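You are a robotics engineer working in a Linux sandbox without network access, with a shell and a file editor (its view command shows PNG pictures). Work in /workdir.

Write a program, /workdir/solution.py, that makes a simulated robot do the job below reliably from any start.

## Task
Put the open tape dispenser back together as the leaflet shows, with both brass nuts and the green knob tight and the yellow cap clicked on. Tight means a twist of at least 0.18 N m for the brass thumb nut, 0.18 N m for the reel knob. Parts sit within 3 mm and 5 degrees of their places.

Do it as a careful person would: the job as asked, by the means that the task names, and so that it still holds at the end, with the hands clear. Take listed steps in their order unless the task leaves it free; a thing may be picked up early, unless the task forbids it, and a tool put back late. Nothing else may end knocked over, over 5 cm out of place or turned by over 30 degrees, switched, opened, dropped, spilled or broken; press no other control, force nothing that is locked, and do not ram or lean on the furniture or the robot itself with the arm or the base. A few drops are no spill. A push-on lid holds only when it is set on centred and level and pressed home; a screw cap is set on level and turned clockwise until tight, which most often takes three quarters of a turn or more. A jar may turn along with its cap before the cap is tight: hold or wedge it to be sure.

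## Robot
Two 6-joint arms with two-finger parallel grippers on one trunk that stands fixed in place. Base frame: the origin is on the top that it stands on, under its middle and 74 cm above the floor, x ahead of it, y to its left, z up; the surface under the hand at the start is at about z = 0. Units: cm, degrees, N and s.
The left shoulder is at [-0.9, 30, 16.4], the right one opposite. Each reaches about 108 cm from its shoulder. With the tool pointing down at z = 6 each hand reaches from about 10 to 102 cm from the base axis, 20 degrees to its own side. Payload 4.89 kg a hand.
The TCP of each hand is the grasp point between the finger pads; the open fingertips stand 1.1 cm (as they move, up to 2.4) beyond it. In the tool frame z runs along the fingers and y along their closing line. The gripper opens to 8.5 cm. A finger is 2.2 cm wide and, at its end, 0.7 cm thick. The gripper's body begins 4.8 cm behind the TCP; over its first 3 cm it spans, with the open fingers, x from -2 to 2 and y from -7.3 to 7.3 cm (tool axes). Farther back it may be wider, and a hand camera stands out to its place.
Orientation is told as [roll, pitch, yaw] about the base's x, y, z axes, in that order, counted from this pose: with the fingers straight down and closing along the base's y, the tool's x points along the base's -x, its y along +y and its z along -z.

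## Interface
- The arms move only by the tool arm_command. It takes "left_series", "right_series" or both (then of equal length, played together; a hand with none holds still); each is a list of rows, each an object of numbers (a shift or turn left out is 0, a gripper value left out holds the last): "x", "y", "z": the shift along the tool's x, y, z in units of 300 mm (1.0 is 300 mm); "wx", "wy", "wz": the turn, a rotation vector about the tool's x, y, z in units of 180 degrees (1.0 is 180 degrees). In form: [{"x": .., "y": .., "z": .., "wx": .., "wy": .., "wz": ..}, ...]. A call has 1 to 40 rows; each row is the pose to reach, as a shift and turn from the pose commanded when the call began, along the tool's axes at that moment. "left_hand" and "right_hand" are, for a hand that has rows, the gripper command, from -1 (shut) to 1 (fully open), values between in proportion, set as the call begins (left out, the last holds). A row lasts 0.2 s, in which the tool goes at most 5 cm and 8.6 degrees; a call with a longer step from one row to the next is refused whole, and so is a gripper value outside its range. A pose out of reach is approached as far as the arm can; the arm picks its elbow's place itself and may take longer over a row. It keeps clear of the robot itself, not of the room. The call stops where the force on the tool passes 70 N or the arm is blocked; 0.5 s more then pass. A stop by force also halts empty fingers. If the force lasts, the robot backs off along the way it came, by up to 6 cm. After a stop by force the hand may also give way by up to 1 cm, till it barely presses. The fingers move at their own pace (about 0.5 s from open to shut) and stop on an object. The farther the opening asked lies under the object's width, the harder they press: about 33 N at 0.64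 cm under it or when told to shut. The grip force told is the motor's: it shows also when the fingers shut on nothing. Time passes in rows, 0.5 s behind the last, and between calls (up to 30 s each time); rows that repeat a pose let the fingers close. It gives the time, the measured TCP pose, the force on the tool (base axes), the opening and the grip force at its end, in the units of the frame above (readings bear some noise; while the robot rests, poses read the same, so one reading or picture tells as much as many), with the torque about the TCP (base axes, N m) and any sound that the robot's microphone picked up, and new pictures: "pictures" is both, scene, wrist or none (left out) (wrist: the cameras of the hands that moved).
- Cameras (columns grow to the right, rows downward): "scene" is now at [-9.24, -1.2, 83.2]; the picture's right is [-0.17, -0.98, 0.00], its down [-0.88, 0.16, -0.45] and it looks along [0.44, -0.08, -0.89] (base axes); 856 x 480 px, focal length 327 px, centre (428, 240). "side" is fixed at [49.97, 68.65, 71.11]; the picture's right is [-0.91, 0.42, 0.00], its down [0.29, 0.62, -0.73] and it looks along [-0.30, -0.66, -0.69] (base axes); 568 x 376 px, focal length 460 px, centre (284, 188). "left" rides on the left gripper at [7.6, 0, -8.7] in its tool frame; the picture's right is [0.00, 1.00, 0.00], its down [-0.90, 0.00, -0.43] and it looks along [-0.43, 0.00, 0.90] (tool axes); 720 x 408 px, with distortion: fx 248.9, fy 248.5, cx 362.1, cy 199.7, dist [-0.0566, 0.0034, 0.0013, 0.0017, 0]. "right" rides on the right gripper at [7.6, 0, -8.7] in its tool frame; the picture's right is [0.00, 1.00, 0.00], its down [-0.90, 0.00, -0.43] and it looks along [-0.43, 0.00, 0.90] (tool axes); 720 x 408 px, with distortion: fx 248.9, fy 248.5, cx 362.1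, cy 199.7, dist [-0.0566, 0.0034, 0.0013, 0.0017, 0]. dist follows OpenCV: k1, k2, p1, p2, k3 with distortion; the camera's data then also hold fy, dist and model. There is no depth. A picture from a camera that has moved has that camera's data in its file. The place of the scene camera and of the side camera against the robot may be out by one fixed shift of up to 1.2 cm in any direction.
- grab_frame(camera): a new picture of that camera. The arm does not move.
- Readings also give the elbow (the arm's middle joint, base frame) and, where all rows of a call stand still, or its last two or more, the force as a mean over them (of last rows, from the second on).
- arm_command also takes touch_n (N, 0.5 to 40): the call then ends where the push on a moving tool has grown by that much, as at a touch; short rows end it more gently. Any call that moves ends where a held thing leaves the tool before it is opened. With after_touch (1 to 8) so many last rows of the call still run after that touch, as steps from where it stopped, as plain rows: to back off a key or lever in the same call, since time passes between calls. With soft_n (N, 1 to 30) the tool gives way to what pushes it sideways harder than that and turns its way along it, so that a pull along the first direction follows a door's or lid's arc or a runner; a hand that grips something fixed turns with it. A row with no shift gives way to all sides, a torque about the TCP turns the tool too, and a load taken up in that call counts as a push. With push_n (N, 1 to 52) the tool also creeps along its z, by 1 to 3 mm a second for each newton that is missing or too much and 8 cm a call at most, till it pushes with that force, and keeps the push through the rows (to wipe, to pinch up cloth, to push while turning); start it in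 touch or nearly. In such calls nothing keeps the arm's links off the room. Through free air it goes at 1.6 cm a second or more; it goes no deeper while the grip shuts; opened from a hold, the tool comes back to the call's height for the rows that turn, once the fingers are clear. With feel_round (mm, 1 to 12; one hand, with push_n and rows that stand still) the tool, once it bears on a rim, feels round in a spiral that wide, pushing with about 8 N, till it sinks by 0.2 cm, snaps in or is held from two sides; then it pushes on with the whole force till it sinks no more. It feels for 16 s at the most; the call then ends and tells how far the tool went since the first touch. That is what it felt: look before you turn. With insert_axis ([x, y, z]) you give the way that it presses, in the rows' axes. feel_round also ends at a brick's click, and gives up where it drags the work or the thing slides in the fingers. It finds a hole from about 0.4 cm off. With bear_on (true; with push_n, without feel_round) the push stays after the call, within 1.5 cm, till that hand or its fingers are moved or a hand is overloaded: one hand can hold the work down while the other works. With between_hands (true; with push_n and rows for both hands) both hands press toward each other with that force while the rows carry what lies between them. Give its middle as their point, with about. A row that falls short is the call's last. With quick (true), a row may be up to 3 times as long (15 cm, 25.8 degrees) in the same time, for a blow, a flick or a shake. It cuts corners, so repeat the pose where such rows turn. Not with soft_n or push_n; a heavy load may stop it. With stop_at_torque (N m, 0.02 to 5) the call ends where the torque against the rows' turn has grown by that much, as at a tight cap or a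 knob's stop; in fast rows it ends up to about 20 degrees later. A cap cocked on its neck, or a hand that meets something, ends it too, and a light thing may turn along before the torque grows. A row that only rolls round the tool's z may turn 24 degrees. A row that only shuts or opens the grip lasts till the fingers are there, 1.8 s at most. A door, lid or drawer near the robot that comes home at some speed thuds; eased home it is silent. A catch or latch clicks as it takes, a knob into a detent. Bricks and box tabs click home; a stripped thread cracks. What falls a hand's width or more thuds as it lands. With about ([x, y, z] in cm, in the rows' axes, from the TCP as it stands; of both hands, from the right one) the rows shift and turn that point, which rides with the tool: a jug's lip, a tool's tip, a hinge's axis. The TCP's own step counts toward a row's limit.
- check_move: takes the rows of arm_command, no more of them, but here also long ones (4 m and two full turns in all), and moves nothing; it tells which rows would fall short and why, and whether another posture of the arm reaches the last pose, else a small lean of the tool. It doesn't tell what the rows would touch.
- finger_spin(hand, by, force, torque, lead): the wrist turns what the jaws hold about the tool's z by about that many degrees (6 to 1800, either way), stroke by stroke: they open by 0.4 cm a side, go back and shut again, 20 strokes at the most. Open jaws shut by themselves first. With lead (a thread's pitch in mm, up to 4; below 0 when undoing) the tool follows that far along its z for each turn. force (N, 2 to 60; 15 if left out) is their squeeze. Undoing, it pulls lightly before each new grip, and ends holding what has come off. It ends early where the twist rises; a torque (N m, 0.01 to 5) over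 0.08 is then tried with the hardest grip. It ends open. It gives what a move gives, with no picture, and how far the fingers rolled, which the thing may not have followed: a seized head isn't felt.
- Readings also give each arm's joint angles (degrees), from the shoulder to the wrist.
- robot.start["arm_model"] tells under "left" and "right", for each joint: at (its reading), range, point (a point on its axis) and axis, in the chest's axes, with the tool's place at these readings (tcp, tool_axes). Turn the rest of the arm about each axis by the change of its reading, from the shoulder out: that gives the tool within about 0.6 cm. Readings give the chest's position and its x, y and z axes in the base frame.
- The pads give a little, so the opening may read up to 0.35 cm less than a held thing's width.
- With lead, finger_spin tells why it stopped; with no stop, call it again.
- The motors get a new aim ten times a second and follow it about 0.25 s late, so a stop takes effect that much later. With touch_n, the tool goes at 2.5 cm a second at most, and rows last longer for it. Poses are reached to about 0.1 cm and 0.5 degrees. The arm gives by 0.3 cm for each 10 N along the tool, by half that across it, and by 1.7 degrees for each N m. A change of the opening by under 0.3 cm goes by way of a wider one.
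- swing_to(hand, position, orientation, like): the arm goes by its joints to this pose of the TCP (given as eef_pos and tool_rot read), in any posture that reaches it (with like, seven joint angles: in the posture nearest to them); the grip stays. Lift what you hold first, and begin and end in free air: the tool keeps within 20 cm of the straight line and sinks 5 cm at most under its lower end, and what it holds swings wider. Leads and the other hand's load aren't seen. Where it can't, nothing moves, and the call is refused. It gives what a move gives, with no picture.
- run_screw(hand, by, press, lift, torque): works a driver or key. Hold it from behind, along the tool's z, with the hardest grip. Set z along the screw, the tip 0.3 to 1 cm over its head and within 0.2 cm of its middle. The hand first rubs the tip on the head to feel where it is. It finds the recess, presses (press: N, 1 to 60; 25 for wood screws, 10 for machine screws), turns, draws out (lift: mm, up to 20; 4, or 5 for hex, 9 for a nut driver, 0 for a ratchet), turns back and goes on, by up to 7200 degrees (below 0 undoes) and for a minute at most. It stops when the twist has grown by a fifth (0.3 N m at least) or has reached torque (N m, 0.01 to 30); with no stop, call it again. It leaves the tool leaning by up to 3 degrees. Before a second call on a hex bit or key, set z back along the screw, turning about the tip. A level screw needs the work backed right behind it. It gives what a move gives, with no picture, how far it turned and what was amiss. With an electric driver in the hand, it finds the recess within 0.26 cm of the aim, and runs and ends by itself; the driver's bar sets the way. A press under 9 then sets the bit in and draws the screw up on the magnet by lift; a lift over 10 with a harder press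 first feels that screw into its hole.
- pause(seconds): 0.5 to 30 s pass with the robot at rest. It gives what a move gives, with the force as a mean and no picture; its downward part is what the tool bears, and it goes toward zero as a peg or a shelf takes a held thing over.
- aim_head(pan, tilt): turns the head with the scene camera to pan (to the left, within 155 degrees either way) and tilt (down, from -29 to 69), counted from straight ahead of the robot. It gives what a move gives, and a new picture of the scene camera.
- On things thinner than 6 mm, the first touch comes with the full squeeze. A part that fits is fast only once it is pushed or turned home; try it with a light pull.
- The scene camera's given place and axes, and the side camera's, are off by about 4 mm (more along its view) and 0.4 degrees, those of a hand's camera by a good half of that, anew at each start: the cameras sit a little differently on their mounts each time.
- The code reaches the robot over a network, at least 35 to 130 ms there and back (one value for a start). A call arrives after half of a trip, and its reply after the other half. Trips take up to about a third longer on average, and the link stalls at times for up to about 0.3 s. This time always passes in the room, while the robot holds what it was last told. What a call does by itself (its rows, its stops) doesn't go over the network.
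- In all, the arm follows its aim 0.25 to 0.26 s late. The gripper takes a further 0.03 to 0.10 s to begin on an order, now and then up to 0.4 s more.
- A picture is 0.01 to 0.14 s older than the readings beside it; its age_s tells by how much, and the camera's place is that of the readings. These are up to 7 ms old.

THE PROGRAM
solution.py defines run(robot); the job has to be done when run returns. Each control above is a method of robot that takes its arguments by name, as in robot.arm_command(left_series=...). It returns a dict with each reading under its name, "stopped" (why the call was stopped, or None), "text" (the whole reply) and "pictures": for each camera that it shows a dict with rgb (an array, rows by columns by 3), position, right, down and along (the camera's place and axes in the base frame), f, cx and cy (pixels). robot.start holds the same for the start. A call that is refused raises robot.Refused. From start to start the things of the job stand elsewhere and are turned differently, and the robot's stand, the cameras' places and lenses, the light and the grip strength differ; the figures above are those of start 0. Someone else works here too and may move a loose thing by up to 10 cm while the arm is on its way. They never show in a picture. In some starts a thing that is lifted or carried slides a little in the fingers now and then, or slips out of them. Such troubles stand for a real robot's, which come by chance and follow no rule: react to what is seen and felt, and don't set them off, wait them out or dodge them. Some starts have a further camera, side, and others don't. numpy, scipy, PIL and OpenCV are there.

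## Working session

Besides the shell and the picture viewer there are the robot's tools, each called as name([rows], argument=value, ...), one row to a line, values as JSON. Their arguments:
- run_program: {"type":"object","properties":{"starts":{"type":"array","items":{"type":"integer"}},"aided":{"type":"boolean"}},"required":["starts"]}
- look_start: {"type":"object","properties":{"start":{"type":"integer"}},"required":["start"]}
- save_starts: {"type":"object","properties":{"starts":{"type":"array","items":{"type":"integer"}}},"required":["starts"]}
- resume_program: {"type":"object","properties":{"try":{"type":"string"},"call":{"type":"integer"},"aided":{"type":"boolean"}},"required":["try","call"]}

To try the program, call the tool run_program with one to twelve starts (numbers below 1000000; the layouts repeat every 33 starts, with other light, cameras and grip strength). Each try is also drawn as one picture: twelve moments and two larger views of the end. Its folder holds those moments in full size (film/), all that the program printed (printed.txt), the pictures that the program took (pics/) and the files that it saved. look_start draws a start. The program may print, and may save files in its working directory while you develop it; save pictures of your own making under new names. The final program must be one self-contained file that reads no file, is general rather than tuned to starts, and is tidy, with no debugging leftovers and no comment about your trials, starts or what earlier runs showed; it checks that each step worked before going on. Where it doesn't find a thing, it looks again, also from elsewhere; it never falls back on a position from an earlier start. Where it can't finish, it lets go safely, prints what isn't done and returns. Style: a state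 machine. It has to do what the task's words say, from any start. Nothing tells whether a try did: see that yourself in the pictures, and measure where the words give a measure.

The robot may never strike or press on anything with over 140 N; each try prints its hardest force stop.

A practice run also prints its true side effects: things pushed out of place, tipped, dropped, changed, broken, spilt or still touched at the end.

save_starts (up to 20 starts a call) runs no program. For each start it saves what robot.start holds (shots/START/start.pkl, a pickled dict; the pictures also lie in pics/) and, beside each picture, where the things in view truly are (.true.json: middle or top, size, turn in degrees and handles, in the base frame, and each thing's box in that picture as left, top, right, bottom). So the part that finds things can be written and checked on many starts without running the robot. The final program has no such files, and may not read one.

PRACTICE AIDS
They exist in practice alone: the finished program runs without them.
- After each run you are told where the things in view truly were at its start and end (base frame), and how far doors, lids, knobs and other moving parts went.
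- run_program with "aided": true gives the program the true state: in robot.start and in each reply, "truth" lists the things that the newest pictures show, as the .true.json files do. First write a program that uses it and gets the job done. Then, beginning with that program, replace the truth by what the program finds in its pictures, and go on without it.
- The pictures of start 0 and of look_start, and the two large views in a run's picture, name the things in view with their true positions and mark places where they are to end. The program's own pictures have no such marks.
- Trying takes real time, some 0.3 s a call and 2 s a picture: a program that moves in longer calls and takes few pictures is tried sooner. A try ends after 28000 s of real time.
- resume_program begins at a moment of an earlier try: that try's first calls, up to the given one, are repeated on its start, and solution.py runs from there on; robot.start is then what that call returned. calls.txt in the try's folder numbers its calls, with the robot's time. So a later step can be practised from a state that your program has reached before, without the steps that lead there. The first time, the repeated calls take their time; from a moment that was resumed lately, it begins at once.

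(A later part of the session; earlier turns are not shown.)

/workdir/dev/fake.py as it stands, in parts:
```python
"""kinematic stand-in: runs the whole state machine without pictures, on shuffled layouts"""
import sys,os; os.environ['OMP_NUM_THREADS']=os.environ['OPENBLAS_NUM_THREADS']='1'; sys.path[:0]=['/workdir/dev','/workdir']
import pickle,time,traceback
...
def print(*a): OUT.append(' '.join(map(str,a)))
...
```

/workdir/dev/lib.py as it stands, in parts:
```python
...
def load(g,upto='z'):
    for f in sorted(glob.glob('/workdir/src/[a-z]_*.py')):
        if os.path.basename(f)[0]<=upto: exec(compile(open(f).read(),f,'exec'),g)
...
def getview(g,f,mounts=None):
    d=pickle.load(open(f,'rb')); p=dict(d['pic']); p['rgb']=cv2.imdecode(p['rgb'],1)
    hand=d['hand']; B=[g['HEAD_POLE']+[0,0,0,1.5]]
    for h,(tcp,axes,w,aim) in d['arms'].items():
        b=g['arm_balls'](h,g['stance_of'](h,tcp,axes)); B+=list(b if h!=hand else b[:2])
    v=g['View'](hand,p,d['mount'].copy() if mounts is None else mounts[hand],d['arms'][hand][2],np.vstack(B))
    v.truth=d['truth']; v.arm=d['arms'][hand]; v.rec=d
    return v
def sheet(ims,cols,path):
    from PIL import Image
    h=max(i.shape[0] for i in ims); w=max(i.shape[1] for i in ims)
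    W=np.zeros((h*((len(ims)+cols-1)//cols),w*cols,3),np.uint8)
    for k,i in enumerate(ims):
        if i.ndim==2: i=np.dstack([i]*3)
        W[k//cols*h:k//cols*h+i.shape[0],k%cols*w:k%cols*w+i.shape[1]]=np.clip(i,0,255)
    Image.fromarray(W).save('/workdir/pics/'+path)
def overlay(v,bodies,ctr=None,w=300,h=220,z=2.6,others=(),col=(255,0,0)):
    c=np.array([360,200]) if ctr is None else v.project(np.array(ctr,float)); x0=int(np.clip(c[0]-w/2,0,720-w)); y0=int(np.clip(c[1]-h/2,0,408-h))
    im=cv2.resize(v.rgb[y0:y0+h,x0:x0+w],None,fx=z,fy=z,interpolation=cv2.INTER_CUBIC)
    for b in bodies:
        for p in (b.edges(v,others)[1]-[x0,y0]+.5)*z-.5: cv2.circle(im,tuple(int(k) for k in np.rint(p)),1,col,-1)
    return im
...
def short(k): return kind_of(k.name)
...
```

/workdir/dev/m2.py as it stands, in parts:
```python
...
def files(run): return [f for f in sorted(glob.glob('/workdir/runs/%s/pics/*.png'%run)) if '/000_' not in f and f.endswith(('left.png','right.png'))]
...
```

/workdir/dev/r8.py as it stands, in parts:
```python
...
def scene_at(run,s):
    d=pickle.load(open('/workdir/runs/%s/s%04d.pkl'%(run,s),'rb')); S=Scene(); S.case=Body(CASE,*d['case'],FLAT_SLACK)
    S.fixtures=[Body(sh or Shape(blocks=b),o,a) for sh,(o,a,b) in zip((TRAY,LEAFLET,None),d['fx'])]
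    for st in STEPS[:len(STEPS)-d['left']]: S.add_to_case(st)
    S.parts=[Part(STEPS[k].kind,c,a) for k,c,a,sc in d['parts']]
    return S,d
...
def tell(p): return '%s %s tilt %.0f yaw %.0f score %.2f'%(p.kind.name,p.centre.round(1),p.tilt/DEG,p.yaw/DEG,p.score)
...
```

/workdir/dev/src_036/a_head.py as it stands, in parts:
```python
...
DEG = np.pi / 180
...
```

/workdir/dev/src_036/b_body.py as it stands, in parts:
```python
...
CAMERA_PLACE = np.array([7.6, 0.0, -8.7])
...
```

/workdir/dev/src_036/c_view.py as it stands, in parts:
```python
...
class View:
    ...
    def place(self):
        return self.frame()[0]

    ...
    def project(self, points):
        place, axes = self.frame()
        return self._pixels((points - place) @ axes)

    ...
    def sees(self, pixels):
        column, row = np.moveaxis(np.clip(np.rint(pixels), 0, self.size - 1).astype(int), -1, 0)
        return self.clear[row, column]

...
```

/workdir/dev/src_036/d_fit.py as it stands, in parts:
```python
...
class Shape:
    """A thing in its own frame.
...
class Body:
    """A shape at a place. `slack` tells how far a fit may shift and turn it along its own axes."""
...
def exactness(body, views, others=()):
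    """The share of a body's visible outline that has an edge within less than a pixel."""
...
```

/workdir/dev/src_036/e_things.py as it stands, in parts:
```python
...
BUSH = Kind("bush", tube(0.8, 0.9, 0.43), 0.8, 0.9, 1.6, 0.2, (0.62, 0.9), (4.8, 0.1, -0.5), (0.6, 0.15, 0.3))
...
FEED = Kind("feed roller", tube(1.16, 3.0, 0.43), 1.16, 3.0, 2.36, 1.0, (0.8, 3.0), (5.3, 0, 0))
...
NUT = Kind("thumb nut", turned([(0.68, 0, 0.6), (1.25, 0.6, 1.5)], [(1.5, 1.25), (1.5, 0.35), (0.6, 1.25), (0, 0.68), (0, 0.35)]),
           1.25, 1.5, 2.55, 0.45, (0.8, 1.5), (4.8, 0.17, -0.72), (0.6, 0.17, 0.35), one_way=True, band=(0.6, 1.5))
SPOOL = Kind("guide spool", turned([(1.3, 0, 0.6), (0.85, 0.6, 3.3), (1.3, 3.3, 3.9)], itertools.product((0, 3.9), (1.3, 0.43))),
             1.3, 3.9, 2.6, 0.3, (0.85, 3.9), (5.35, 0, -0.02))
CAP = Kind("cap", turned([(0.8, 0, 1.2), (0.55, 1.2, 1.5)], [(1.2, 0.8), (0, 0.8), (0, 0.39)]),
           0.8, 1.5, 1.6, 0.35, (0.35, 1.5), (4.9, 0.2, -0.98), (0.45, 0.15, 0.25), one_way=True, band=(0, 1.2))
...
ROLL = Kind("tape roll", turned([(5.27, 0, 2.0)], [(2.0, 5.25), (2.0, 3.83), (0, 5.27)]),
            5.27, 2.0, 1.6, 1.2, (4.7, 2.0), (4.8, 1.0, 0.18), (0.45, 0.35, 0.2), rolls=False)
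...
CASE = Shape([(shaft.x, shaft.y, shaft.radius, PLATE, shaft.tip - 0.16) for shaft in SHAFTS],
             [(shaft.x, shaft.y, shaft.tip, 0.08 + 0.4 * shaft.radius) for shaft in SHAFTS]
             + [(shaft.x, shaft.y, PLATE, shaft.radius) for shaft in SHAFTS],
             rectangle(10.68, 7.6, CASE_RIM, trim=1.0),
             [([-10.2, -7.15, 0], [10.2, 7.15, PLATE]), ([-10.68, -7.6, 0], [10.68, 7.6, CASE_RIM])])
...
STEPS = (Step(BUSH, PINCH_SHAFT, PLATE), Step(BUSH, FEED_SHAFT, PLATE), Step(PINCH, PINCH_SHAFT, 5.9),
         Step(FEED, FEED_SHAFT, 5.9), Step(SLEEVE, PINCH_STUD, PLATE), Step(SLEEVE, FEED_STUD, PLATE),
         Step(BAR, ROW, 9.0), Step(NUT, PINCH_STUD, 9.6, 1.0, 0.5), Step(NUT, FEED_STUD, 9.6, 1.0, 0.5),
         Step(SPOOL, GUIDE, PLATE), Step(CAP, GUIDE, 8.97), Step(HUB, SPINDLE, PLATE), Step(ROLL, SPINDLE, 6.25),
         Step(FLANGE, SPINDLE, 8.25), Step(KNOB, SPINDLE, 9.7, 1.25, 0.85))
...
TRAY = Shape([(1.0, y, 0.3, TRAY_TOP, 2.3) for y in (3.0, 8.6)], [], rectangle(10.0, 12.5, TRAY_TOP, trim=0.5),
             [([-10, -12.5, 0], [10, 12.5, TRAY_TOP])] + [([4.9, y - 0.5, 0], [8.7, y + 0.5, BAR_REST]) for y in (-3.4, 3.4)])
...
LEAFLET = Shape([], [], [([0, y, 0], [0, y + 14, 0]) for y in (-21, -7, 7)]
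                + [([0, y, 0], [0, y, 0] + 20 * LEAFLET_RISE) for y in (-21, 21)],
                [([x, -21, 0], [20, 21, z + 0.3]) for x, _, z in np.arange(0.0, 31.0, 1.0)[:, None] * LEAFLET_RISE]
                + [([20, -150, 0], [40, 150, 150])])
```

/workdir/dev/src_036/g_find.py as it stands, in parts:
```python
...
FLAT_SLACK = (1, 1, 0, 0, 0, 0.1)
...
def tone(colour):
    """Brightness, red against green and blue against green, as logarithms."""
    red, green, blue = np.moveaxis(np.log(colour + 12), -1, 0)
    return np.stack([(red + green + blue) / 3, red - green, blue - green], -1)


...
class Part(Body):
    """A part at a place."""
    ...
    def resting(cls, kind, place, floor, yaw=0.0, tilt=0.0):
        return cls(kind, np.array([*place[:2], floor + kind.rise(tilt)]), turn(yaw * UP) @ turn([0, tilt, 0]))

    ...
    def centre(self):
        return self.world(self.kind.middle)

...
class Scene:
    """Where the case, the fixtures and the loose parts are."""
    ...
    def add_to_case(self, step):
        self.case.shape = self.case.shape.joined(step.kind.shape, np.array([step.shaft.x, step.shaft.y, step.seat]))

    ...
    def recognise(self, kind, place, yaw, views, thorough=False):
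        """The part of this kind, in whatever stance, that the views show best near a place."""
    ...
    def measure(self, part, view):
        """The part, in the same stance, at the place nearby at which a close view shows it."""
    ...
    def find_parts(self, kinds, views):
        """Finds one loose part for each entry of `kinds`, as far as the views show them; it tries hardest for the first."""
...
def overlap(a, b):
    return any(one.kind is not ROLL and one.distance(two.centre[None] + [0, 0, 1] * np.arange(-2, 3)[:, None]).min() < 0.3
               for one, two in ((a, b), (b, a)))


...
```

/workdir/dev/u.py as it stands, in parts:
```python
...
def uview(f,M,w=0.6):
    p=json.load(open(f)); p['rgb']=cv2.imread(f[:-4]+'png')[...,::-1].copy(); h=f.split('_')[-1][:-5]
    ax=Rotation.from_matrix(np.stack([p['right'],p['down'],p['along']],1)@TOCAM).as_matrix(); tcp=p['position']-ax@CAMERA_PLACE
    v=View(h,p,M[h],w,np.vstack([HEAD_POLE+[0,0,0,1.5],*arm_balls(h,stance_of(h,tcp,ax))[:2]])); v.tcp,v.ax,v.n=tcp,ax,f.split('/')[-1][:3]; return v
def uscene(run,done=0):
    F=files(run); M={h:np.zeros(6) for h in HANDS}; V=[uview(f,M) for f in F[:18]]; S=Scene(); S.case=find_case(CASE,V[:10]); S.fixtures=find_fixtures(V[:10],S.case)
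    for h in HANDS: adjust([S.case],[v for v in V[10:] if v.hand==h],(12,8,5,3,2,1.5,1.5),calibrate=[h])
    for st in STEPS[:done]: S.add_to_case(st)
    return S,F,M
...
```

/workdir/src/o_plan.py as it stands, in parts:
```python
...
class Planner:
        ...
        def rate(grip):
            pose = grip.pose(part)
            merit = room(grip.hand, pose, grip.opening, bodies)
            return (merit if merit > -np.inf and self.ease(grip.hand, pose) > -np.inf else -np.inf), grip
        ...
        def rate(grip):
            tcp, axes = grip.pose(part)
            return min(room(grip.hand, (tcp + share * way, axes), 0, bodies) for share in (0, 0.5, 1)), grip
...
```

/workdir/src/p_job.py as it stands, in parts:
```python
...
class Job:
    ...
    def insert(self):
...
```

```bash
cd /workdir; cp dev/solution_036.py solution.py; L=runs/038_start150/log.txt; head -12 $L | sed 's/ F\[.*g[0-9]* / /; s/hand out of reach, approached as far as the arm can//' | cut -c1-200; grep "^##\|^#\|^[A-Z]" $L | cut -c1-120 | head -70; grep -A6 "DRAG" $L | cut -c1-200
```

```text
## 0 0 SURVEY bush on the feed shaft
  206.6 aim_head l n0 {'pan': 0, 'tilt': 60} -> [14.9  34.21  3.32] [0.3, 46.1, -44.9] 
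  207.3 l n9 {} -> [14.9  34.21  3.32] [0.3, 46.1, -44.9] ["left : row 1 (row 1: the arm would meet the robot's body; short by 4.2 cm and 0.0 degrees)"]
  207.3 r n9 {} -> [ 44.55 -67.03  34.33] [0.1, -0.2, -50.2] ["left : row 1 (row 1: the arm would meet the robot's body; short by 4.2 cm and 0.0 degrees)"]
  208.1 r n1 {} -> [ 44.47 -67.13  34.15] [0.1, -0.2, -50.2] 
  208.9 l n13 {'left_hand': -0.86} -> [14.91 34.21  3.32] [0.3, 46.1, -44.9] ["left : row 1 (row 1: the arm would meet the robot's body; short by 3.9 cm and 0.0 degrees)"]
  210.4 l n5 {'touch_n': 5} -> [16.61 33.41  3.69] [0.2, 46.1, -44.9] 
  213.6 l n13 {'left_hand': -0.86} -> [28.18 14.26 28.07] [0.0, 10.8, -92.7] 
view 0 left 
  216.1 l n9 {'left_hand': -0.86} -> [34.1  17.35 31.89] [0.0, 21.7, -41.8] 
view 1 left 
  218.8 l n10 {'left_hand': -0.86} -> [47.08 25.19 32.93] [-0.3, 11.8, 15.0] 
## 0 0 SURVEY bush on the feed shaft
# survey case [32.76 -1.45  0.  ] 0.47
## 44 288 CHOOSE bush on the feed shaft
## 44 288 APPROACH bush on the feed shaft
No room to grip the bush.
## 44 288 INSPECT bush on the feed shaft
# inspect 4 [13.23 -9.32  0.72] 10.7 0.55
## 53 319 APPROACH bush on the feed shaft
No room to grip the bush.
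## 53 319 DRAG bush on the feed shaft
## 58 335 INSPECT bush on the feed shaft
# inspect 4 [ 10.23 -10.95   0.71] 9.79 0.51
## 66 355 APPROACH bush on the feed shaft
# approach False [ 10.25 -10.89   0.71] [ 0.01  0.06 -0.  ] 0.44
## 68 361 GRASP bush on the feed shaft
# grip [-0.03  0.01 -0.  ] 2.54 0.37
## 72 365 SET_DOWN bush on the feed shaft
## 76 374 APPROACH bush on the feed shaft
# approach True [15.97 -8.04  0.45] [0.04 0.04 0.  ] 0.39
## 78 376 INSPECT bush on the feed shaft
# inspect 4 [15.95 -8.1   0.71] 10.36 0.58
## 86 396 APPROACH bush on the feed shaft
# approach False [16.02 -8.08  0.71] [ 0.07  0.02 -0.  ] 0.52
## 88 403 GRASP bush on the feed shaft
# grip [-0.08 -0.   -0.02] 10.36 0.28
## 94 409 SET_DOWN bush on the feed shaft
## 98 418 APPROACH bush on the feed shaft
# approach True [15.83 -8.18  0.45] [-0.1 -0.3  0. ] 0.41
## 100 420 GRASP bush on the feed shaft
# grip [-0.05  0.01  0.  ] 0.2 0.26
## 104 424 ALIGN bush on the feed shaft
# grip [-0.    0.    0.01] 0.14 0.35
# case [0.07 0.01 0.  ] 0.16 0.75
## 106 428 INSERT bush on the feed shaft
# engage [ 0.06 -0.   10.31]
# inserted 8.65 5.0
## 112 437 ALIGN bush on the feed shaft
# grip [-0.    0.    0.03] 0.22 0.36
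# case [0.   0.02 0.  ] 0.02 0.75
## 114 439 INSERT bush on the feed shaft
# engage [ 0.04  0.03 10.4 ]
# inserted 8.63 5.0
## 119 448 SET_DOWN bush on the feed shaft
## 123 457 INSPECT bush on the feed shaft
# inspect 4 [15.92 -7.99  0.74] 10.89 0.57
## 131 476 APPROACH bush on the feed shaft
# approach False [15.95 -7.97  0.75] [0.03 0.02 0.01] 0.58
## 133 483 GRASP bush on the feed shaft
# grip [-0.05  0.   -0.01] 10.89 0.23
## 139 489 SET_DOWN bush on the feed shaft
## 143 497 INSPECT bush on the feed shaft
# inspect 4 [16.04 -8.24  0.72] 11.04 0.54
## 151 516 APPROACH bush on the feed shaft
# approach False [16.09 -8.27  0.71] [ 0.06 -0.03 -0.01] 0.54
## 153 524 GRASP bush on the feed shaft
# grip [-0.07  0.   -0.02] 11.04 0.34
## 159 530 SET_DOWN bush on the feed shaft
## 163 540 INSPECT bush on the feed shaft
# inspect 4 [15.89 -8.34  0.69] 11.66 0.55
## 171 559 APPROACH bush on the feed shaft
# approach False [15.95 -8.34  0.69] [ 0.06  0.01 -0.01] 0.54
## 173 567 GRASP bush on the feed shaft
# grip [-0.09 -0.   -0.02] 11.66 0.27
## 177 571 SET_DOWN bush on the feed shaft
## 181 580 INSPECT bush on the feed shaft
# inspect 4 [15.81 -8.33  0.73] 10.81 0.58
## 189 599 APPROACH bush on the feed shaft
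# approach False [15.8  -8.36  0.73] [-0.01 -0.03  0.  ] 0.46
## 191 606 GRASP bush on the feed shaft
# grip [ 0.03 -0.   -0.01] 10.81 0.35
## 53 319 DRAG bush on the feed shaft
  326.2 r n27 {'right_hand': -1.0} -> [13.09 -9.43  5.34] [-0.1, 0.1, 60.1] F[0.6 0.2 0.9] T[0. 0. 0.] w0.03 g24 
  328.9 r n15 {'touch_n': 3} -> [13.32 -9.17  3.83] [-0.1, 0.1, 60.1] F[ 0.6 -0.1  1. ] T[-0.02 -0.01  0.02] w0.03 g24 ["stopped in row 11 (right hand): the force on the tool changed by as much as was
  332.3 r n14 {'push_n': 5} -> [ 10.38 -10.84   3.83] [-0.2, 0.0, 60.0] F[1.7 1.8 6. ] T[-0.01 -0.02 -0.04] w0.03 g24 
  333.6 r n4 {'right_hand': -1.0} -> [ 10.36 -10.86   3.83] [-0.1, 0.0, 60.0] F[1.8 1.5 6.2] T[ 0.04 -0.07  0.04] w0.03 g24 
  335.2 r n5 {} -> [ 10.23 -11.08  15.77] [-0.1, 0.1, 60.1] F[-0.2 -0.3 -0.3] T[-0.01  0.06  0.  ] w0.03 g25 
## 58 335 INSPECT bush on the feed shaft
```

```bash
cd /workdir; cat dev/r8.py dev/c8.py; sed -n 1,60p dev/lib.py
```

```text
import sys,time; sys.path.insert(0,'/workdir/dev')
from r3 import *
def scene_at(run,s):
    d=pickle.load(open('/workdir/runs/%s/s%04d.pkl'%(run,s),'rb')); S=Scene(); S.case=Body(CASE,*d['case'],FLAT_SLACK)
    S.fixtures=[Body(sh or Shape(blocks=b),o,a) for sh,(o,a,b) in zip((TRAY,LEAFLET,None),d['fx'])]
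    for st in STEPS[:len(STEPS)-d['left']]: S.add_to_case(st)
    S.parts=[Part(STEPS[k].kind,c,a) for k,c,a,sc in d['parts']]
    return S,d
def views(run,idx): return [getview(globals(),'/workdir/runs/%s/v%03d.pkl'%(run,i)) for i in idx]
def tell(p): return '%s %s tilt %.0f yaw %.0f score %.2f'%(p.kind.name,p.centre.round(1),p.tilt/DEG,p.yaw/DEG,p.score)
if __name__=='__main__':
    run='029_start18'
    for s,idx in ((247,range(80,84)),(262,range(85,89))):
        S,d=scene_at(run,s); p=Part(BAR,*d['part'][1:3]); t=time.time(); q=S.recognise(BAR,p.centre[:2],p.yaw,views(run,idx),True); print(tell(q),round(time.time()-t))
        S.parts=[x for x in S.parts if x.kind is not BAR]; g=Planner(S).any_grip(q); print(g and (g.hand,g.pose(q)[0],g.pose(q)[1][:,2],g.opening))
    for sv in surveys(run)[2:5]:
        S,d=scene_at(run,int(sv[-1][1:])); t=time.time(); S.find_parts([s.kind for s in STEPS[-d['left']:]],views(run,sv[:-1])); print([tell(p) for p in S.parts if p.kind is BAR],len(S.parts),d['left'],round(time.time()-t))
import sys,re,glob; sys.path.insert(0,'/workdir/dev')
from r8 import *
import lib
from multiprocessing import Pool
cv2.setNumThreads(1)
def one(run):
    sv=surveys(run)[0]; S,d=scene_at(run,int(sv[-1][1:]))
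    V=[getview(globals(),'/workdir/runs/%s/v%03d.pkl'%(run,i),d['mounts']) for i in sv[:10]]; T=[t for t in lib.truth_of(V) if t['kind']!='case']
    S.find_parts([s.kind for s in STEPS],V)
    miss=[(t['kind'],t['centre']) for t in T if not any(lib.short(p.kind)==t['kind'] and np.linalg.norm(p.centre-t['centre'])<0.8 for p in S.parts)]
    return run,len(T),len(S.parts),miss
for o in Pool(2).map(one,sorted(r.split('/')[-1] for r in glob.glob('/workdir/runs/03[01]_*'))):
    if o[3] or o[2]!=15: print(o)
import glob,os
def load(g,upto='z'):
    for f in sorted(glob.glob('/workdir/src/[a-z]_*.py')):
        if os.path.basename(f)[0]<=upto: exec(compile(open(f).read(),f,'exec'),g)
import pickle, cv2, numpy as np
np.set_printoptions(suppress=True,precision=3,linewidth=200)
def getview(g,f,mounts=None):
    d=pickle.load(open(f,'rb')); p=dict(d['pic']); p['rgb']=cv2.imdecode(p['rgb'],1)
    hand=d['hand']; B=[g['HEAD_POLE']+[0,0,0,1.5]]
    for h,(tcp,axes,w,aim) in d['arms'].items():
        b=g['arm_balls'](h,g['stance_of'](h,tcp,axes)); B+=list(b if h!=hand else b[:2])
    v=g['View'](hand,p,d['mount'].copy() if mounts is None else mounts[hand],d['arms'][hand][2],np.vstack(B))
    v.truth=d['truth']; v.arm=d['arms'][hand]; v.rec=d
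    return v
def sheet(ims,cols,path):
    from PIL import Image
    h=max(i.shape[0] for i in ims); w=max(i.shape[1] for i in ims)
    W=np.zeros((h*((len(ims)+cols-1)//cols),w*cols,3),np.uint8)
    for k,i in enumerate(ims):
        if i.ndim==2: i=np.dstack([i]*3)
        W[k//cols*h:k//cols*h+i.shape[0],k%cols*w:k%cols*w+i.shape[1]]=np.clip(i,0,255)
    Image.fromarray(W).save('/workdir/pics/'+path)
def overlay(v,bodies,ctr=None,w=300,h=220,z=2.6,others=(),col=(255,0,0)):
    c=np.array([360,200]) if ctr is None else v.project(np.array(ctr,float)); x0=int(np.clip(c[0]-w/2,0,720-w)); y0=int(np.clip(c[1]-h/2,0,408-h))
    im=cv2.resize(v.rgb[y0:y0+h,x0:x0+w],None,fx=z,fy=z,interpolation=cv2.INTER_CUBIC)
    for b in bodies:
        for p in (b.edges(v,others)[1]-[x0,y0]+.5)*z-.5: cv2.circle(im,tuple(int(k) for k in np.rint(p)),1,col,-1)
    return im
KEY={'bush':'bush','nut':'nut','bar':'bar','spool':'spool','case':'case','sleeve':'sleeve','flange':'flange','hub':'hub','knob':'knob','cap':'cap','roll':'roll'}
def kind_of(name):
    w=name.split()
    return 'feed' if 'feed' in w else 'pinch' if 'pinch' in w else KEY.get(w[-1])
def truth_of(views):
    out={}
    for v in views:
        for t in v.truth or []:
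            k=kind_of(t['name'])
            if k and abs(t['centre'][1])<64 and not any(k==o[0] and np.linalg.norm(np.subtract(o[1],t['centre']))<.6 for o in out): out[(k,tuple(t['centre']))]=dict(t,kind=k)
    return list(out.values())
def survey(g,run):
    F=sorted(glob.glob('/workdir/runs/%s/v*.pkl'%run))[:18]; M={h:np.zeros(6) for h in g['HANDS']}
    V=[getview(g,f,M) for f in F]; c=g['find_case'](g['CASE'],V[:10]); fx=g['find_fixtures'](V[:10],c)
    for h in g['HANDS']: g['adjust']([c],[v for v in V[10:] if v.hand==h],(12,8,5,3,2,1.5,1.5),calibrate=[h])
    return V,c,fx
def cached(g,run):
    p='/workdir/runs/%s/cache.pkl'%run
    if not os.path.exists(p):
        V,c,fx=survey(g,run); pickle.dump(dict(M={v.hand:v.mount for v in V},B=[(b.origin,b.axes,b.shape.blocks) for b in [c]+fx]),open(p,'wb'))
    d=pickle.load(open(p,'rb')); V=[getview(g,f,d['M']) for f in sorted(glob.glob('/workdir/runs/%s/v*.pkl'%run))[:18]]
    B=[g['Body'](g[n] if n else g['Shape'](blocks=bl),o,a,g['FLAT_SLACK']) for n,(o,a,bl) in zip(('CASE','TRAY','LEAFLET',None),d['B'])]
    return V,B[0],B[1:]

def short(k): return kind_of(k.name)
def scene(g,run):
    V,c,fx=cached(g,run); S=g['Scene'](); S.case,S.fixtures=c,fx; p='/workdir/runs/%s/parts.pkl'%run; K={short(s.kind):s.kind for s in g['STEPS']}
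    if not os.path.exists(p):
        S.find_parts([s.kind for s in g['STEPS']],V[:10]); pickle.dump([(short(q.kind),q.centre,q.axes) for q in S.parts],open(p,'wb'))
    S.parts=[g['Part'](K[k],c_,a) for k,c_,a in pickle.load(open(p,'rb'))]
    return S,V
```

```bash
cd /workdir; cat > /tmp/a.py <<'E'
import sys; sys.path.insert(0,'/workdir/dev')
from r8 import *
import lib
run='038_start150'; S,d=scene_at(run,44); S.case=Body(CASE,*d['case'],FLAT_SLACK); S.add_to_case(STEPS[0])
V=[getview(globals(),'/workdir/runs/%s/v%03d.pkl'%(run,i),d['mounts']) for i in range(9)]
S.find_parts([s.kind for s in STEPS[1:]],V)
for p in S.parts: print(tell(p))
print(tell(S.recognise(BUSH,np.array([14.8,35.2]),0,V)))
c=np.array([14.8,35.2,0.5])
for v in V: print(v.hand,v.place.round(0),v.sees(v.project(c)),np.linalg.norm(v.place[:2]-c[:2])/v.place[2])
lib.sheet([lib.overlay(v,[],c,200,140,2.2) for v in V[:4]],4,'x.png')
E
python /tmp/a.py
```

```text
tape roll [ 40.2 -32.6   1. ] tilt 0 yaw -0 score 0.93
reel flange [ 25.9 -32.4   0.8] tilt 0 yaw -0 score 0.86
bridge bar [40.7 27.   2.3] tilt 0 yaw -0 score 0.81
thumb nut [28.5 25.3  1.6] tilt 0 yaw -0 score 0.81
pinch roller [35.8 22.2  2.3] tilt 0 yaw -0 score 0.75
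feed roller [18.3 44.5  1.5] tilt 0 yaw -0 score 0.74
thumb nut [13.6 25.3  0.8] tilt 0 yaw -0 score 0.74
guide spool [46.8  8.6  2. ] tilt 0 yaw -0 score 0.72
bush [12.8 -9.1  0.4] tilt 0 yaw -0 score 0.68
reel hub [ 36.2 -19.6   2.3] tilt 0 yaw -0 score 0.47
reel knob [16.7 -1.2  0.8] tilt 0 yaw -0 score 0.55
sleeve [45.2 27.5  2. ] tilt 0 yaw -0 score 0.58
sleeve [28.9 41.7  0.8] tilt 90 yaw 93 score 0.56
bush [14.9 35.3  0.4] tilt 0 yaw -0 score 0.62
left [29. 20. 38.] True 0.5455780084653997
left [31. 20. 42.] True 0.5291233998417892
left [42. 24. 43.] False 0.6847588321675299
left [38. 53. 37.] True 0.7989660391953316
left [42. 36. 37.] False 0.7545500596390039
right [ 28. -20.  38.] False 1.4840468138480565
right [ 31. -19.  43.] True 1.327531452474895
right [ 42. -23.  43.] False 1.4965992388614737
right [ 38. -53.  37.] False 2.440154695420369
```

View /workdir/pics/x.png

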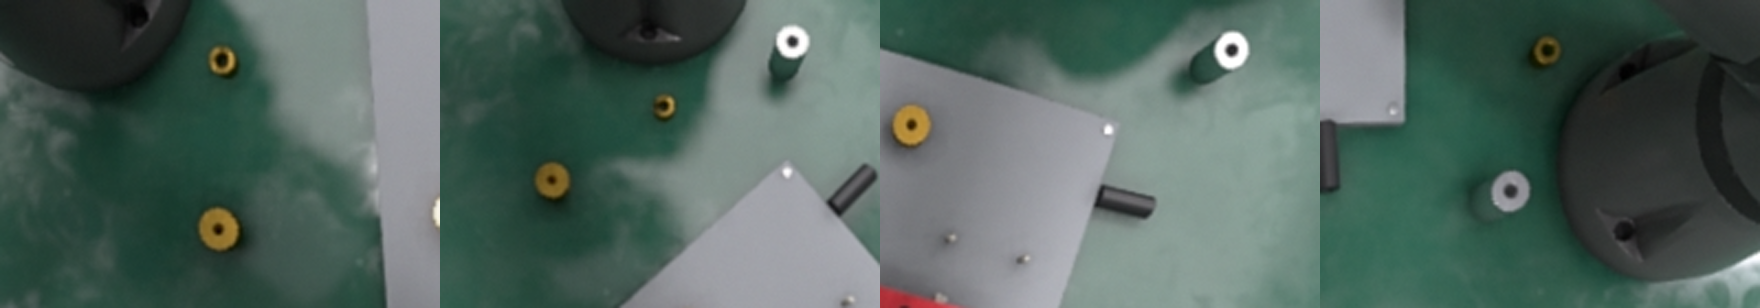

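```bash
cd /workdir; cat > dev/c10.py <<'E'
import sys,os; os.environ['OMP_NUM_THREADS']=os.environ['OPENBLAS_NUM_THREADS']='1'; sys.path.insert(0,'/workdir/dev')
from u import *
from multiprocessing import Pool
cv2.setNumThreads(1)
KINDS=list(dict.fromkeys(s.kind for s in STEPS))
def one(run):
    out='/workdir/runs/%s/cands.pkl'%run
    if os.path.exists(out): return
    try:
        S,F,M=uscene(run); V=[uview(f,M) for f in F[:10]]; C=[]
        rec=Scene.recognise
        def r(*a,**k): p=rec(S,*a,**k); C.append(p); return p
        S.recognise=r; S.find_parts([s.kind for s in STEPS],V)
        K=lambda p:(KINDS.index(p.kind),p.centre,p.axes,p.score,exactness(p,[v for v in V if np.linalg.norm(v.place[:2]-p.centre[:2])<1.3*v.place[2]],[S.case]))
        pickle.dump(([K(p) for p in C],[K(p) for p in S.parts]),open(out,'wb'))
    except Exception as e: print(run,e)
if __name__=='__main__':
    Pool(2).map(one,sorted(r.split('/')[-1] for r in glob.glob('/workdir/runs/03[01256]_*')),1)
E
time timeout 570 python dev/c10.py; ls runs/*/cands.pkl | wc -l
```

```text
36
real	4m49.894s
user	9m25.439s
sys	0m4.976s
```

```bash
cd /workdir; ls runs | tr '\n' ' '; df -h . | tail -1; cat > dev/c11.py <<'E'
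import sys; sys.path.insert(0,'/workdir/dev')
from c10 import *
rows=[]
for f in sorted(glob.glob('/workdir/runs/*/cands.pkl')):
    C,P=pickle.load(open(f,'rb'))
    for k,c,a,s,e in P:
        for k2,c2,a2,s2,e2 in C:
            if k2!=k and np.linalg.norm((c-c2)[:2])<1.2:
                own=min([p[3] for p in P if p[0]==k2] or [0])
                rows.append((max(s,own)-s2,f.split('/')[-2],lib.short(KINDS[k]),s,e,'as',lib.short(KINDS[k2]),s2,e2,'true one',own))
for r in sorted(rows)[:25]: print(*['%.2f'%x if isinstance(x,float) else x for x in r])
print()
for r in sorted(rows,key=lambda r:r[3]-r[7])[:25]: print(*['%.2f'%x if isinstance(x,float) else x for x in r])
E
python dev/c11.py
```

```text
003_start0 004_start0 005_start0 006_start0 006_start1 006_start17 006_start26 006_start3 006_start9 007_start10 008_start10 009_start10 010_start10 011_start10 012_start10 013_start10 014_start10 015_start10 016_start10 017_start10 018_start10 019_start10 020_start10 021_start10 022_start10 023_start33 023_start36 023_start38 023_start40 023_start42 023_start44 023_start50 023_start51 023_start52 023_start54 023_start59 023_start63 024_start0 024_start10 024_start2 025_start10 026_start0 026_start11 026_start17 026_start18 026_start19 026_start21 026_start26 026_start3 026_start30 026_start5 026_start7 026_start9 027_start17 027_start18 027_start19 027_start21 027_start26 027_start30 028_start17 028_start18 028_start26 029_start18 029_start19 029_start26 030_start34 030_start39 030_start45 030_start53 030_start58 030_start61 030_start62 030_start92 031_start70 031_start74 031_start79 031_start80 031_start81 031_start82 031_start88 031_start89 031_start90 031_start93 031_start97 031_start98 032_start101 032_start102 032_start104 032_start105 032_start106 032_start108 032_start109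 032_start110 032_start115 032_start117 032_start123 032_start99 033_start115 034_start115 035_start132 035_start133 035_start136 035_start137 035_start140 035_start141 035_start144 035_start145 035_start146 035_start147 035_start148 035_start149 036_start150 036_start151 036_start152 036_start153 036_start154 036_start155 036_start156 036_start157 036_start158 036_start159 036_start160 036_start161 037_start150 038_start150 /dev/vda        252G  5.9G   76G   8% /
0.01 035_start147 cap 0.49 0.56 as bush 0.63 0.36 true one 0.64
0.02 036_start157 cap 0.65 0.60 as bush 0.64 0.45 true one 0.66
0.04 032_start115 cap 0.62 0.66 as bush 0.65 0.51 true one 0.69
0.06 032_start105 cap 0.74 0.73 as bush 0.68 0.53 true one 0.66
0.06 035_start148 cap 0.69 0.62 as bush 0.64 0.41 true one 0.71
0.09 036_start159 cap 0.76 0.65 as bush 0.67 0.49 true one 0.51
0.12 035_start133 cap 0.41 0.45 as bush 0.51 0.39 true one 0.63
0.15 032_start109 bush 0.81 0.80 as cap 0.66 0.65 true one 0.81
0.15 036_start150 cap 0.59 0.58 as bush 0.59 0.44 true one 0.74
0.16 035_start141 nut 0.56 0.63 as bush 0.41 0.48 true one 0.44
0.17 036_start160 cap 0.77 0.69 as bush 0.59 0.46 true one 0.71
0.19 036_start158 cap 0.81 0.72 as bush 0.62 0.49 true one 0.41
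0.19 032_start102 cap 0.82 0.70 as bush 0.63 0.50 true one 0.76
0.20 036_start161 feed 0.55 0.51 as spool 0.48 0.30 true one 0.68
0.20 032_start109 cap 0.81 0.66 as bush 0.61 0.46 true one 0.67
0.20 032_start109 spool 0.80 0.75 as feed 0.61 0.42 true one 0.64
0.20 032_start101 cap 0.75 0.67 as bush 0.55 0.41 true one 0.75
0.21 036_start152 spool 0.77 0.56 as feed 0.56 0.36 true one 0.68
0.21 032_start99 cap 0.83 0.68 as bush 0.62 0.47 true one 0.72
0.21 035_start145 cap 0.64 0.57 as bush 0.56 0.45 true one 0.78
0.21 035_start141 spool 0.80 0.63 as feed 0.58 0.31 true one 0.72
0.21 032_start110 spool 0.79 0.68 as feed 0.57 0.41 true one 0.68
0.21 035_start146 spool 0.79 0.64 as feed 0.57 0.39 true one 0.70
0.22 035_start132 spool 0.73 0.65 as feed 0.52 0.44 true one 0.57
0.22 036_start151 feed 0.72 0.67 as spool 0.55 0.31 true one 0.77

0.01 035_start147 cap 0.49 0.56 as bush 0.63 0.36 true one 0.64
0.12 035_start133 cap 0.41 0.45 as bush 0.51 0.39 true one 0.63
0.04 032_start115 cap 0.62 0.66 as bush 0.65 0.51 true one 0.69
0.02 036_start157 cap 0.65 0.60 as bush 0.64 0.45 true one 0.66
0.15 036_start150 cap 0.59 0.58 as bush 0.59 0.44 true one 0.74
0.40 035_start141 bush 0.44 0.50 as cap 0.41 0.55 true one 0.81
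0.06 035_start148 cap 0.69 0.62 as bush 0.64 0.41 true one 0.71
0.27 035_start146 nut 0.47 0.69 as feed 0.43 0.36 true one 0.70
0.23 032_start117 cap 0.63 0.60 as bush 0.58 0.44 true one 0.81
0.06 032_start105 cap 0.74 0.73 as bush 0.68 0.53 true one 0.66
0.20 036_start161 feed 0.55 0.51 as spool 0.48 0.30 true one 0.68
0.38 035_start146 bush 0.51 0.59 as cap 0.44 0.49 true one 0.81
0.21 035_start145 cap 0.64 0.57 as bush 0.56 0.45 true one 0.78
0.09 036_start159 cap 0.76 0.65 as bush 0.67 0.49 true one 0.51
0.22 035_start141 bush 0.44 0.50 as nut 0.34 0.37 true one 0.56
0.23 036_start157 feed 0.70 0.63 as spool 0.60 0.33 true one 0.84
0.40 032_start108 bush 0.41 0.51 as nut 0.30 0.40 true one 0.70
0.28 032_start109 nut 0.50 0.76 as feed 0.36 0.39 true one 0.64
0.15 032_start109 bush 0.81 0.80 as cap 0.66 0.65 true one 0.81
0.28 035_start149 feed 0.49 0.49 as spool 0.34 0.24 true one 0.62
0.16 035_start141 nut 0.56 0.63 as bush 0.41 0.48 true one 0.44
0.22 036_start151 feed 0.72 0.67 as spool 0.55 0.31 true one 0.77
0.28 035_start147 spool 0.56 0.35 as feed 0.39 0.36 true one 0.67
0.26 032_start115 feed 0.71 0.68 as spool 0.54 0.32 true one 0.80
0.17 036_start160 cap 0.77 0.69 as bush 0.59 0.46 true one 0.71
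```

```bash
cd /workdir; cat > dev/c12.py <<'E'
import sys; sys.path.insert(0,'/workdir/dev')
from c10 import *
def load(run):
    p='/workdir/runs/%s/us.pkl'%run
    if not os.path.exists(p):
        S,F,M=uscene(run); pickle.dump((M,[(b.origin,b.axes,b.shape.blocks) for b in [S.case]+S.fixtures]),open(p,'wb'))
    M,B=pickle.load(open(p,'rb')); S=Scene(); B=[Body(sh or Shape(blocks=bl),o,a,FLAT_SLACK) for sh,(o,a,bl) in zip((CASE,TRAY,LEAFLET,None),B)]
    S.case,S.fixtures=B[0],B[1:]; S.parts=[Part(KINDS[k],c,a) for k,c,a,*_ in pickle.load(open('/workdir/runs/%s/cands.pkl'%run,'rb'))[1]]
    return S,files(run),M
RUNS=sorted(f.split('/')[-2] for f in glob.glob('/workdir/runs/*/cands.pkl'))
def one(run):
    S,F,M=load(run); V=[uview(f,M) for f in F[:10]]; out=[]; G=Part.rate.__globals__; cf=G['colour_fit']
    for p in S.parts:
        box=[]
        G['colour_fit']=lambda k,c,l=1:(box.append((tone(c),cf(k,c,l))),cf(k,c,l))[1]
        p.rate([v for v in V if np.linalg.norm(v.place[:2]-p.centre[:2])<1.3*v.place[2]],[S.case])
        out.append((lib.short(p.kind),run,round(p.tilt/DEG),*box[0],p.score))
    G['colour_fit']=cf
    return out
if __name__=='__main__':
    R=sum(Pool(2).map(one,RUNS,1),[]); pickle.dump(R,open('/tmp/tones.pkl','wb'))
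    for k in KINDS:
        r=[x for x in R if x[0]==lib.short(k)]; T=np.array([x[3] for x in r]); fit=np.array([x[4] for x in r])
        print(k.name,len(r),'model',k.tone,k.spread,'\n   mean',T.mean(0).round(2),'sd',T.std(0).round(2),'min',T.min(0).round(2),'max',T.max(0).round(2),'fit low',np.sort(fit)[:4].round(2),'score low',np.sort([x[5] for x in r])[:3].round(2))
E
time python dev/c12.py
```

```text
bush 72 model (4.8, 0.1, -0.5) (0.6, 0.15, 0.3) 
   mean [ 4.8   0.11 -0.49] sd [0.27 0.05 0.11] min [ 4.29 -0.02 -0.64] max [ 5.32  0.23 -0.09] fit low [0.54 0.65 0.66 0.73] score low [0.41 0.41 0.44]
pinch roller 36 model (4.7, -0.3, 0.38) (0.6, 0.25, 0.2) 
   mean [ 4.82 -0.29  0.35] sd [0.16 0.06 0.04] min [ 4.44 -0.43  0.27] max [ 5.09 -0.14  0.45] fit low [0.88 0.95 0.96 0.97] score low [0.65 0.65 0.66]
feed roller 36 model (5.3, 0, 0) (0.45, 0.15, 0.15) 
   mean [ 5.42  0.   -0.01] sd [0.12 0.03 0.02] min [ 5.19 -0.05 -0.07] max [5.59 0.09 0.03] fit low [0.94 0.96 0.97 0.97] score low [0.47 0.48 0.49]
sleeve 72 model (4.2, -0.04, -0.03) (0.45, 0.15, 0.15) 
   mean [ 4.4  -0.05 -0.03] sd [0.18 0.05 0.03] min [ 4.02 -0.2  -0.1 ] max [4.89 0.1  0.05] fit low [0.46 0.5  0.58 0.64] score low [0.42 0.49 0.52]
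bridge bar 36 model (4.7, 1.0, 0.08) (0.45, 0.35, 0.2) 
   mean [4.76 1.04 0.08] sd [0.12 0.07 0.03] min [4.56 0.8  0.01] max [5.02 1.14 0.17] fit low [0.87 0.97 0.98 0.99] score low [0.77 0.77 0.78]
thumb nut 72 model (4.8, 0.17, -0.72) (0.6, 0.17, 0.35) 
   mean [ 4.83  0.18 -0.77] sd [0.31 0.07 0.15] min [ 4.23 -0.01 -0.94] max [ 5.49  0.34 -0.23] fit low [0.23 0.23 0.39 0.4 ] score low [0.47 0.5  0.51]
guide spool 36 model (5.35, 0, -0.02) (0.45, 0.15, 0.15) 
   mean [ 5.46  0.01 -0.04] sd [0.11 0.02 0.03] min [ 5.13 -0.04 -0.13] max [5.58 0.05 0.01] fit low [0.92 0.96 0.96 0.98] score low [0.56 0.62 0.64]
cap 36 model (4.9, 0.2, -0.98) (0.45, 0.15, 0.25) 
   mean [ 4.95  0.2  -0.91] sd [0.12 0.04 0.15] min [ 4.69  0.11 -1.13] max [ 5.19  0.3  -0.46] fit low [0.21 0.63 0.68 0.71] score low [0.41 0.49 0.59]
reel hub 36 model (4.15, 0, 0) (0.6, 0.15, 0.15) 
   mean [ 4.28  0.01 -0.  ] sd [0.18 0.02 0.03] min [ 3.9  -0.05 -0.05] max [4.56 0.08 0.09] fit low [0.94 0.95 0.96 0.96] score low [0.44 0.44 0.45]
tape roll 36 model (4.8, 1.0, 0.18) (0.45, 0.35, 0.2) 
   mean [4.82 1.02 0.17] sd [0.09 0.04 0.03] min [4.66 0.92 0.12] max [5.01 1.12 0.26] fit low [0.98 0.98 0.99 0.99] score low [0.9  0.9  0.91]
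reel flange 36 model (4.95, -0.02, 0.03) (0.45, 0.15, 0.15) 
   mean [ 5.   -0.01  0.02] sd [0.11 0.03 0.03] min [ 4.79 -0.06 -0.02] max [5.24 0.06 0.09] fit low [0.95 0.97 0.97 0.98] score low [0.71 0.74 0.75]
reel knob 36 model (4.65, -0.75, -0.43) (0.45, 0.3, 0.13) 
   mean [ 4.64 -0.78 -0.43] sd [0.16 0.15 0.06] min [ 4.3  -0.98 -0.52] max [ 5.09 -0.41 -0.26] fit low [0.33 0.48 0.72 0.74] score low [0.39 0.44 0.56]
real	1m39.737s
user	3m12.979s
sys	0m2.916s
```

```bash
cd /workdir; cmp solution.py dev/solution_036.py && echo same; python - <<'E'
import pickle,numpy as np
np.set_printoptions(suppress=True,precision=2)
R=pickle.load(open('/tmp/tones.pkl','rb'))
for k in ('cap','nut','bush','knob','sleeve'):
    for x in sorted([x for x in R if x[0]==k],key=lambda x:x[4])[:5]: print(x[0],x[1],x[2],x[3],round(x[4],2),round(x[5],2))
E
```

```text
same
cap 035_start133 0 [ 4.88  0.17 -0.46] 0.21 0.41
cap 035_start147 0 [ 5.07  0.15 -0.68] 0.63 0.49
cap 032_start115 0 [ 5.18  0.19 -0.71] 0.68 0.62
cap 036_start157 0 [ 5.19  0.15 -0.74] 0.71 0.65
cap 036_start150 0 [ 4.95  0.22 -0.7 ] 0.75 0.59
nut 035_start146 0 [ 5.49  0.01 -0.23] 0.23 0.47
nut 032_start109 0 [ 5.49 -0.01 -0.27] 0.23 0.5
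nut 036_start160 0 [ 5.44 -0.   -0.43] 0.39 0.51
nut 032_start117 0 [ 5.34  0.09 -0.26] 0.4 0.54
nut 035_start141 0 [ 5.37 -0.   -0.52] 0.5 0.56
bush 036_start151 0 [ 5.04  0.08 -0.09] 0.54 0.52
bush 035_start141 0 [ 5.24  0.03 -0.22] 0.65 0.61
bush 036_start154 0 [ 5.22  0.07 -0.19] 0.66 0.6
bush 035_start146 0 [ 5.32  0.04 -0.3 ] 0.73 0.52
bush 032_start109 0 [ 5.3  -0.01 -0.46] 0.76 0.67
knob 036_start150 0 [ 4.78 -0.41 -0.26] 0.33 0.39
knob 035_start137 0 [ 5.09 -0.44 -0.36] 0.48 0.44
knob 036_start159 0 [ 4.77 -0.51 -0.32] 0.72 0.56
knob 035_start147 0 [ 4.76 -0.58 -0.3 ] 0.74 0.56
knob 035_start133 0 [ 4.6  -0.64 -0.31] 0.82 0.64
sleeve 032_start102 0 [ 4.89 -0.02 -0.  ] 0.46 0.62
sleeve 032_start109 0 [ 4.85 -0.03  0.02] 0.5 0.64
sleeve 036_start160 0 [ 4.8  -0.02  0.01] 0.58 0.67
sleeve 035_start141 0 [ 4.77 -0.03  0.01] 0.64 0.54
sleeve 036_start156 0 [ 4.76 -0.03 -0.04] 0.67 0.53
```

```bash
cd /workdir; cat > dev/c11.py <<'E'
import sys; sys.path.insert(0,'/workdir/dev')
from c10 import *
D={f.split('/')[-2]:pickle.load(open(f,'rb')) for f in sorted(glob.glob('/workdir/runs/*/cands.pkl'))}
for w in (0,0.5,0.7):
  rows=[]; junk=[]
  m=lambda c:(1-w)*c[3]+w*c[4]+0.04*min(KINDS[c[0]].radius,5)
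  for run,(C,P) in D.items():
    PP=[Part(KINDS[p[0]],p[1],p[2]) for p in P]
    for c in C:
        if c[3]<0.25: continue
        q=Part(KINDS[c[0]],c[1],c[2]); ov=[p for p,pp in zip(P,PP) if overlap(q,pp)]
        own=min(m(p) for p in P if p[0]==c[0])
        if not ov and not (KINDS[c[0]] is ROLL and any(p[0]==c[0] and np.linalg.norm(p[1]-c[1])<1 for p in P)): junk.append((own-m(c),run,lib.short(q.kind),c[3],c[4],c[1].round(0)))
        elif ov and all(p[0]!=c[0] for p in ov): p=max(ov,key=m); rows.append((m(p)-m(c),own-m(c),run,lib.short(KINDS[p[0]]),'as',lib.short(q.kind)))
  print('w',w)
  for r in sorted(rows,key=lambda r:r[0])[:7]+sorted(junk,key=lambda r:r[0])[:7]: print('  ',*['%.2f'%x if isinstance(x,float) else x for x in r])
E
python dev/c11.py
```

```text
w 0
   -0.14 0.01 035_start147 cap as bush
   -0.10 0.12 035_start133 cap as bush
   -0.03 0.04 032_start115 cap as bush
   0.01 0.02 036_start157 cap as bush
   0.01 0.15 036_start150 cap as bush
   0.03 0.40 035_start141 bush as cap
   0.04 0.06 035_start148 cap as bush
   0.06 032_start99 feed 0.51 0.50 [41. -4.  1.]
   0.06 036_start159 feed 0.41 0.38 [-2. 67.  1.]
   0.06 035_start145 feed 0.42 0.39 [-2. 67.  1.]
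   0.09 036_start159 feed 0.37 0.32 [ 4. 67.  1.]
   0.13 035_start144 spool 0.66 0.55 [40. -5.  1.]
   0.13 036_start157 feed 0.57 0.49 [41.  0.  2.]
   0.15 035_start145 feed 0.33 0.34 [ 4. 66.  1.]
w 0.5
   -0.02 0.17 035_start133 cap as bush
   -0.01 0.25 035_start141 bush as cap
   0.03 0.07 035_start147 cap as bush
   0.06 0.08 032_start115 cap as bush
   0.07 0.16 036_start150 cap as bush
   0.08 0.04 036_start157 cap as bush
   0.08 0.22 035_start147 spool as feed
   0.01 036_start157 feed 0.47 0.83 [41. -2.  2.]
   0.03 036_start154 feed 0.33 0.70 [45. -5.  2.]
   0.06 035_start145 feed 0.42 0.39 [-2. 67.  1.]
   0.07 035_start147 spool 0.35 0.43 [ 0. 63.  1.]
   0.07 036_start159 feed 0.41 0.38 [-2. 67.  1.]
   0.07 036_start155 feed 0.36 0.75 [42. -5.  2.]
   0.07 032_start99 feed 0.51 0.50 [41. -4.  1.]
w 0.7
   -0.03 0.20 035_start141 bush as cap
   0.01 0.19 035_start133 cap as bush
   0.05 0.20 035_start147 spool as feed
   0.08 0.07 035_start137 pinch as feed
   0.08 0.12 035_start144 feed as pinch
   0.09 0.03 036_start161 bush as cap
   0.09 0.22 035_start146 bush as cap
   -0.07 036_start157 feed 0.47 0.83 [41. -2.  2.]
   -0.06 036_start154 feed 0.33 0.70 [45. -5.  2.]
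   -0.03 036_start155 feed 0.36 0.75 [42. -5.  2.]
   0.01 035_start147 spool 0.35 0.43 [ 0. 63.  1.]
   0.04 035_start147 spool 0.32 0.39 [ 4. 67.  1.]
   0.05 035_start148 spool 0.38 0.70 [41. 14.  2.]
   0.06 035_start145 feed 0.42 0.39 [-2. 67.  1.]
```

```bash
cd /workdir; cat > dev/c13.py <<'E'
import sys; sys.path.insert(0,'/workdir/dev')
from c12 import *
ALIKE={BUSH:(CAP,),CAP:(BUSH,),FEED:(SPOOL,),SPOOL:(FEED,),NUT:(BUSH,)}
def one(run):
    S,F,M=load(run); out=[]; P=[]
    for f in F[18:]:
        p=json.load(open(f)); ax=np.stack([p['right'],p['down'],p['along']],1)@TOCAM; P.append((f,p['position']-ax@CAMERA_PLACE))
    for p in S.parts:
        f=[f for f,t in P if np.linalg.norm((t-p.centre)[:2])<0.7 and 7.5<t[2]<10.5]
        if p.kind in ALIKE and f and not p.tipped:
            v=uview(f[0],M,p.kind.width+3); a=S.measure(p,v); q=S.measure(Part.resting(ALIKE[p.kind][0],p.centre,p.origin[2]),v)
            if a.score<0.3: continue
            ea,eq=(exactness(x,[v],[S.case]) for x in (a,q))
            out.append((lib.short(p.kind),ea+0.3*a.score-eq-0.3*q.score,a.score,q.score,run))
    return out
if __name__=='__main__':
    R=sum(Pool(2).map(one,RUNS,1),[])
    for k in ALIKE:
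        r=[x for x in R if x[0]==lib.short(k)]
        print(k.name,len(r),'lead',np.sort([x[1] for x in r])[:8].round(2),'own',np.sort([x[2] for x in r])[:5].round(2),'rival',np.sort([x[3] for x in r])[-8:].round(2))
E
time python dev/c13.py
```

```text
bush 61 lead [0.17 0.19 0.19 0.2  0.2  0.22 0.23 0.25] own [0.37 0.48 0.5  0.5  0.51] rival [0.46 0.49 0.5  0.51 0.58 0.61 0.62 0.63]
cap 31 lead [0.06 0.08 0.1  0.11 0.15 0.18 0.18 0.25] own [0.36 0.37 0.51 0.53 0.57] rival [0.39 0.4  0.42 0.43 0.43 0.44 0.44 0.46]
feed roller 26 lead [0.34 0.37 0.39 0.39 0.4  0.41 0.41 0.44] own [0.46 0.5  0.53 0.53 0.54] rival [0.26 0.27 0.27 0.27 0.27 0.28 0.28 0.29]
guide spool 35 lead [0.38 0.4  0.41 0.43 0.43 0.44 0.45 0.46] own [0.66 0.68 0.69 0.69 0.7 ] rival [0.4  0.41 0.41 0.42 0.42 0.42 0.42 0.44]
thumb nut 66 lead [0.33 0.38 0.42 0.43 0.43 0.47 0.49 0.5 ] own [0.41 0.42 0.44 0.47 0.49] rival [0.13 0.14 0.14 0.14 0.15 0.16 0.18 0.24]
real	0m9.372s
user	0m13.176s
sys	0m1.575s
```

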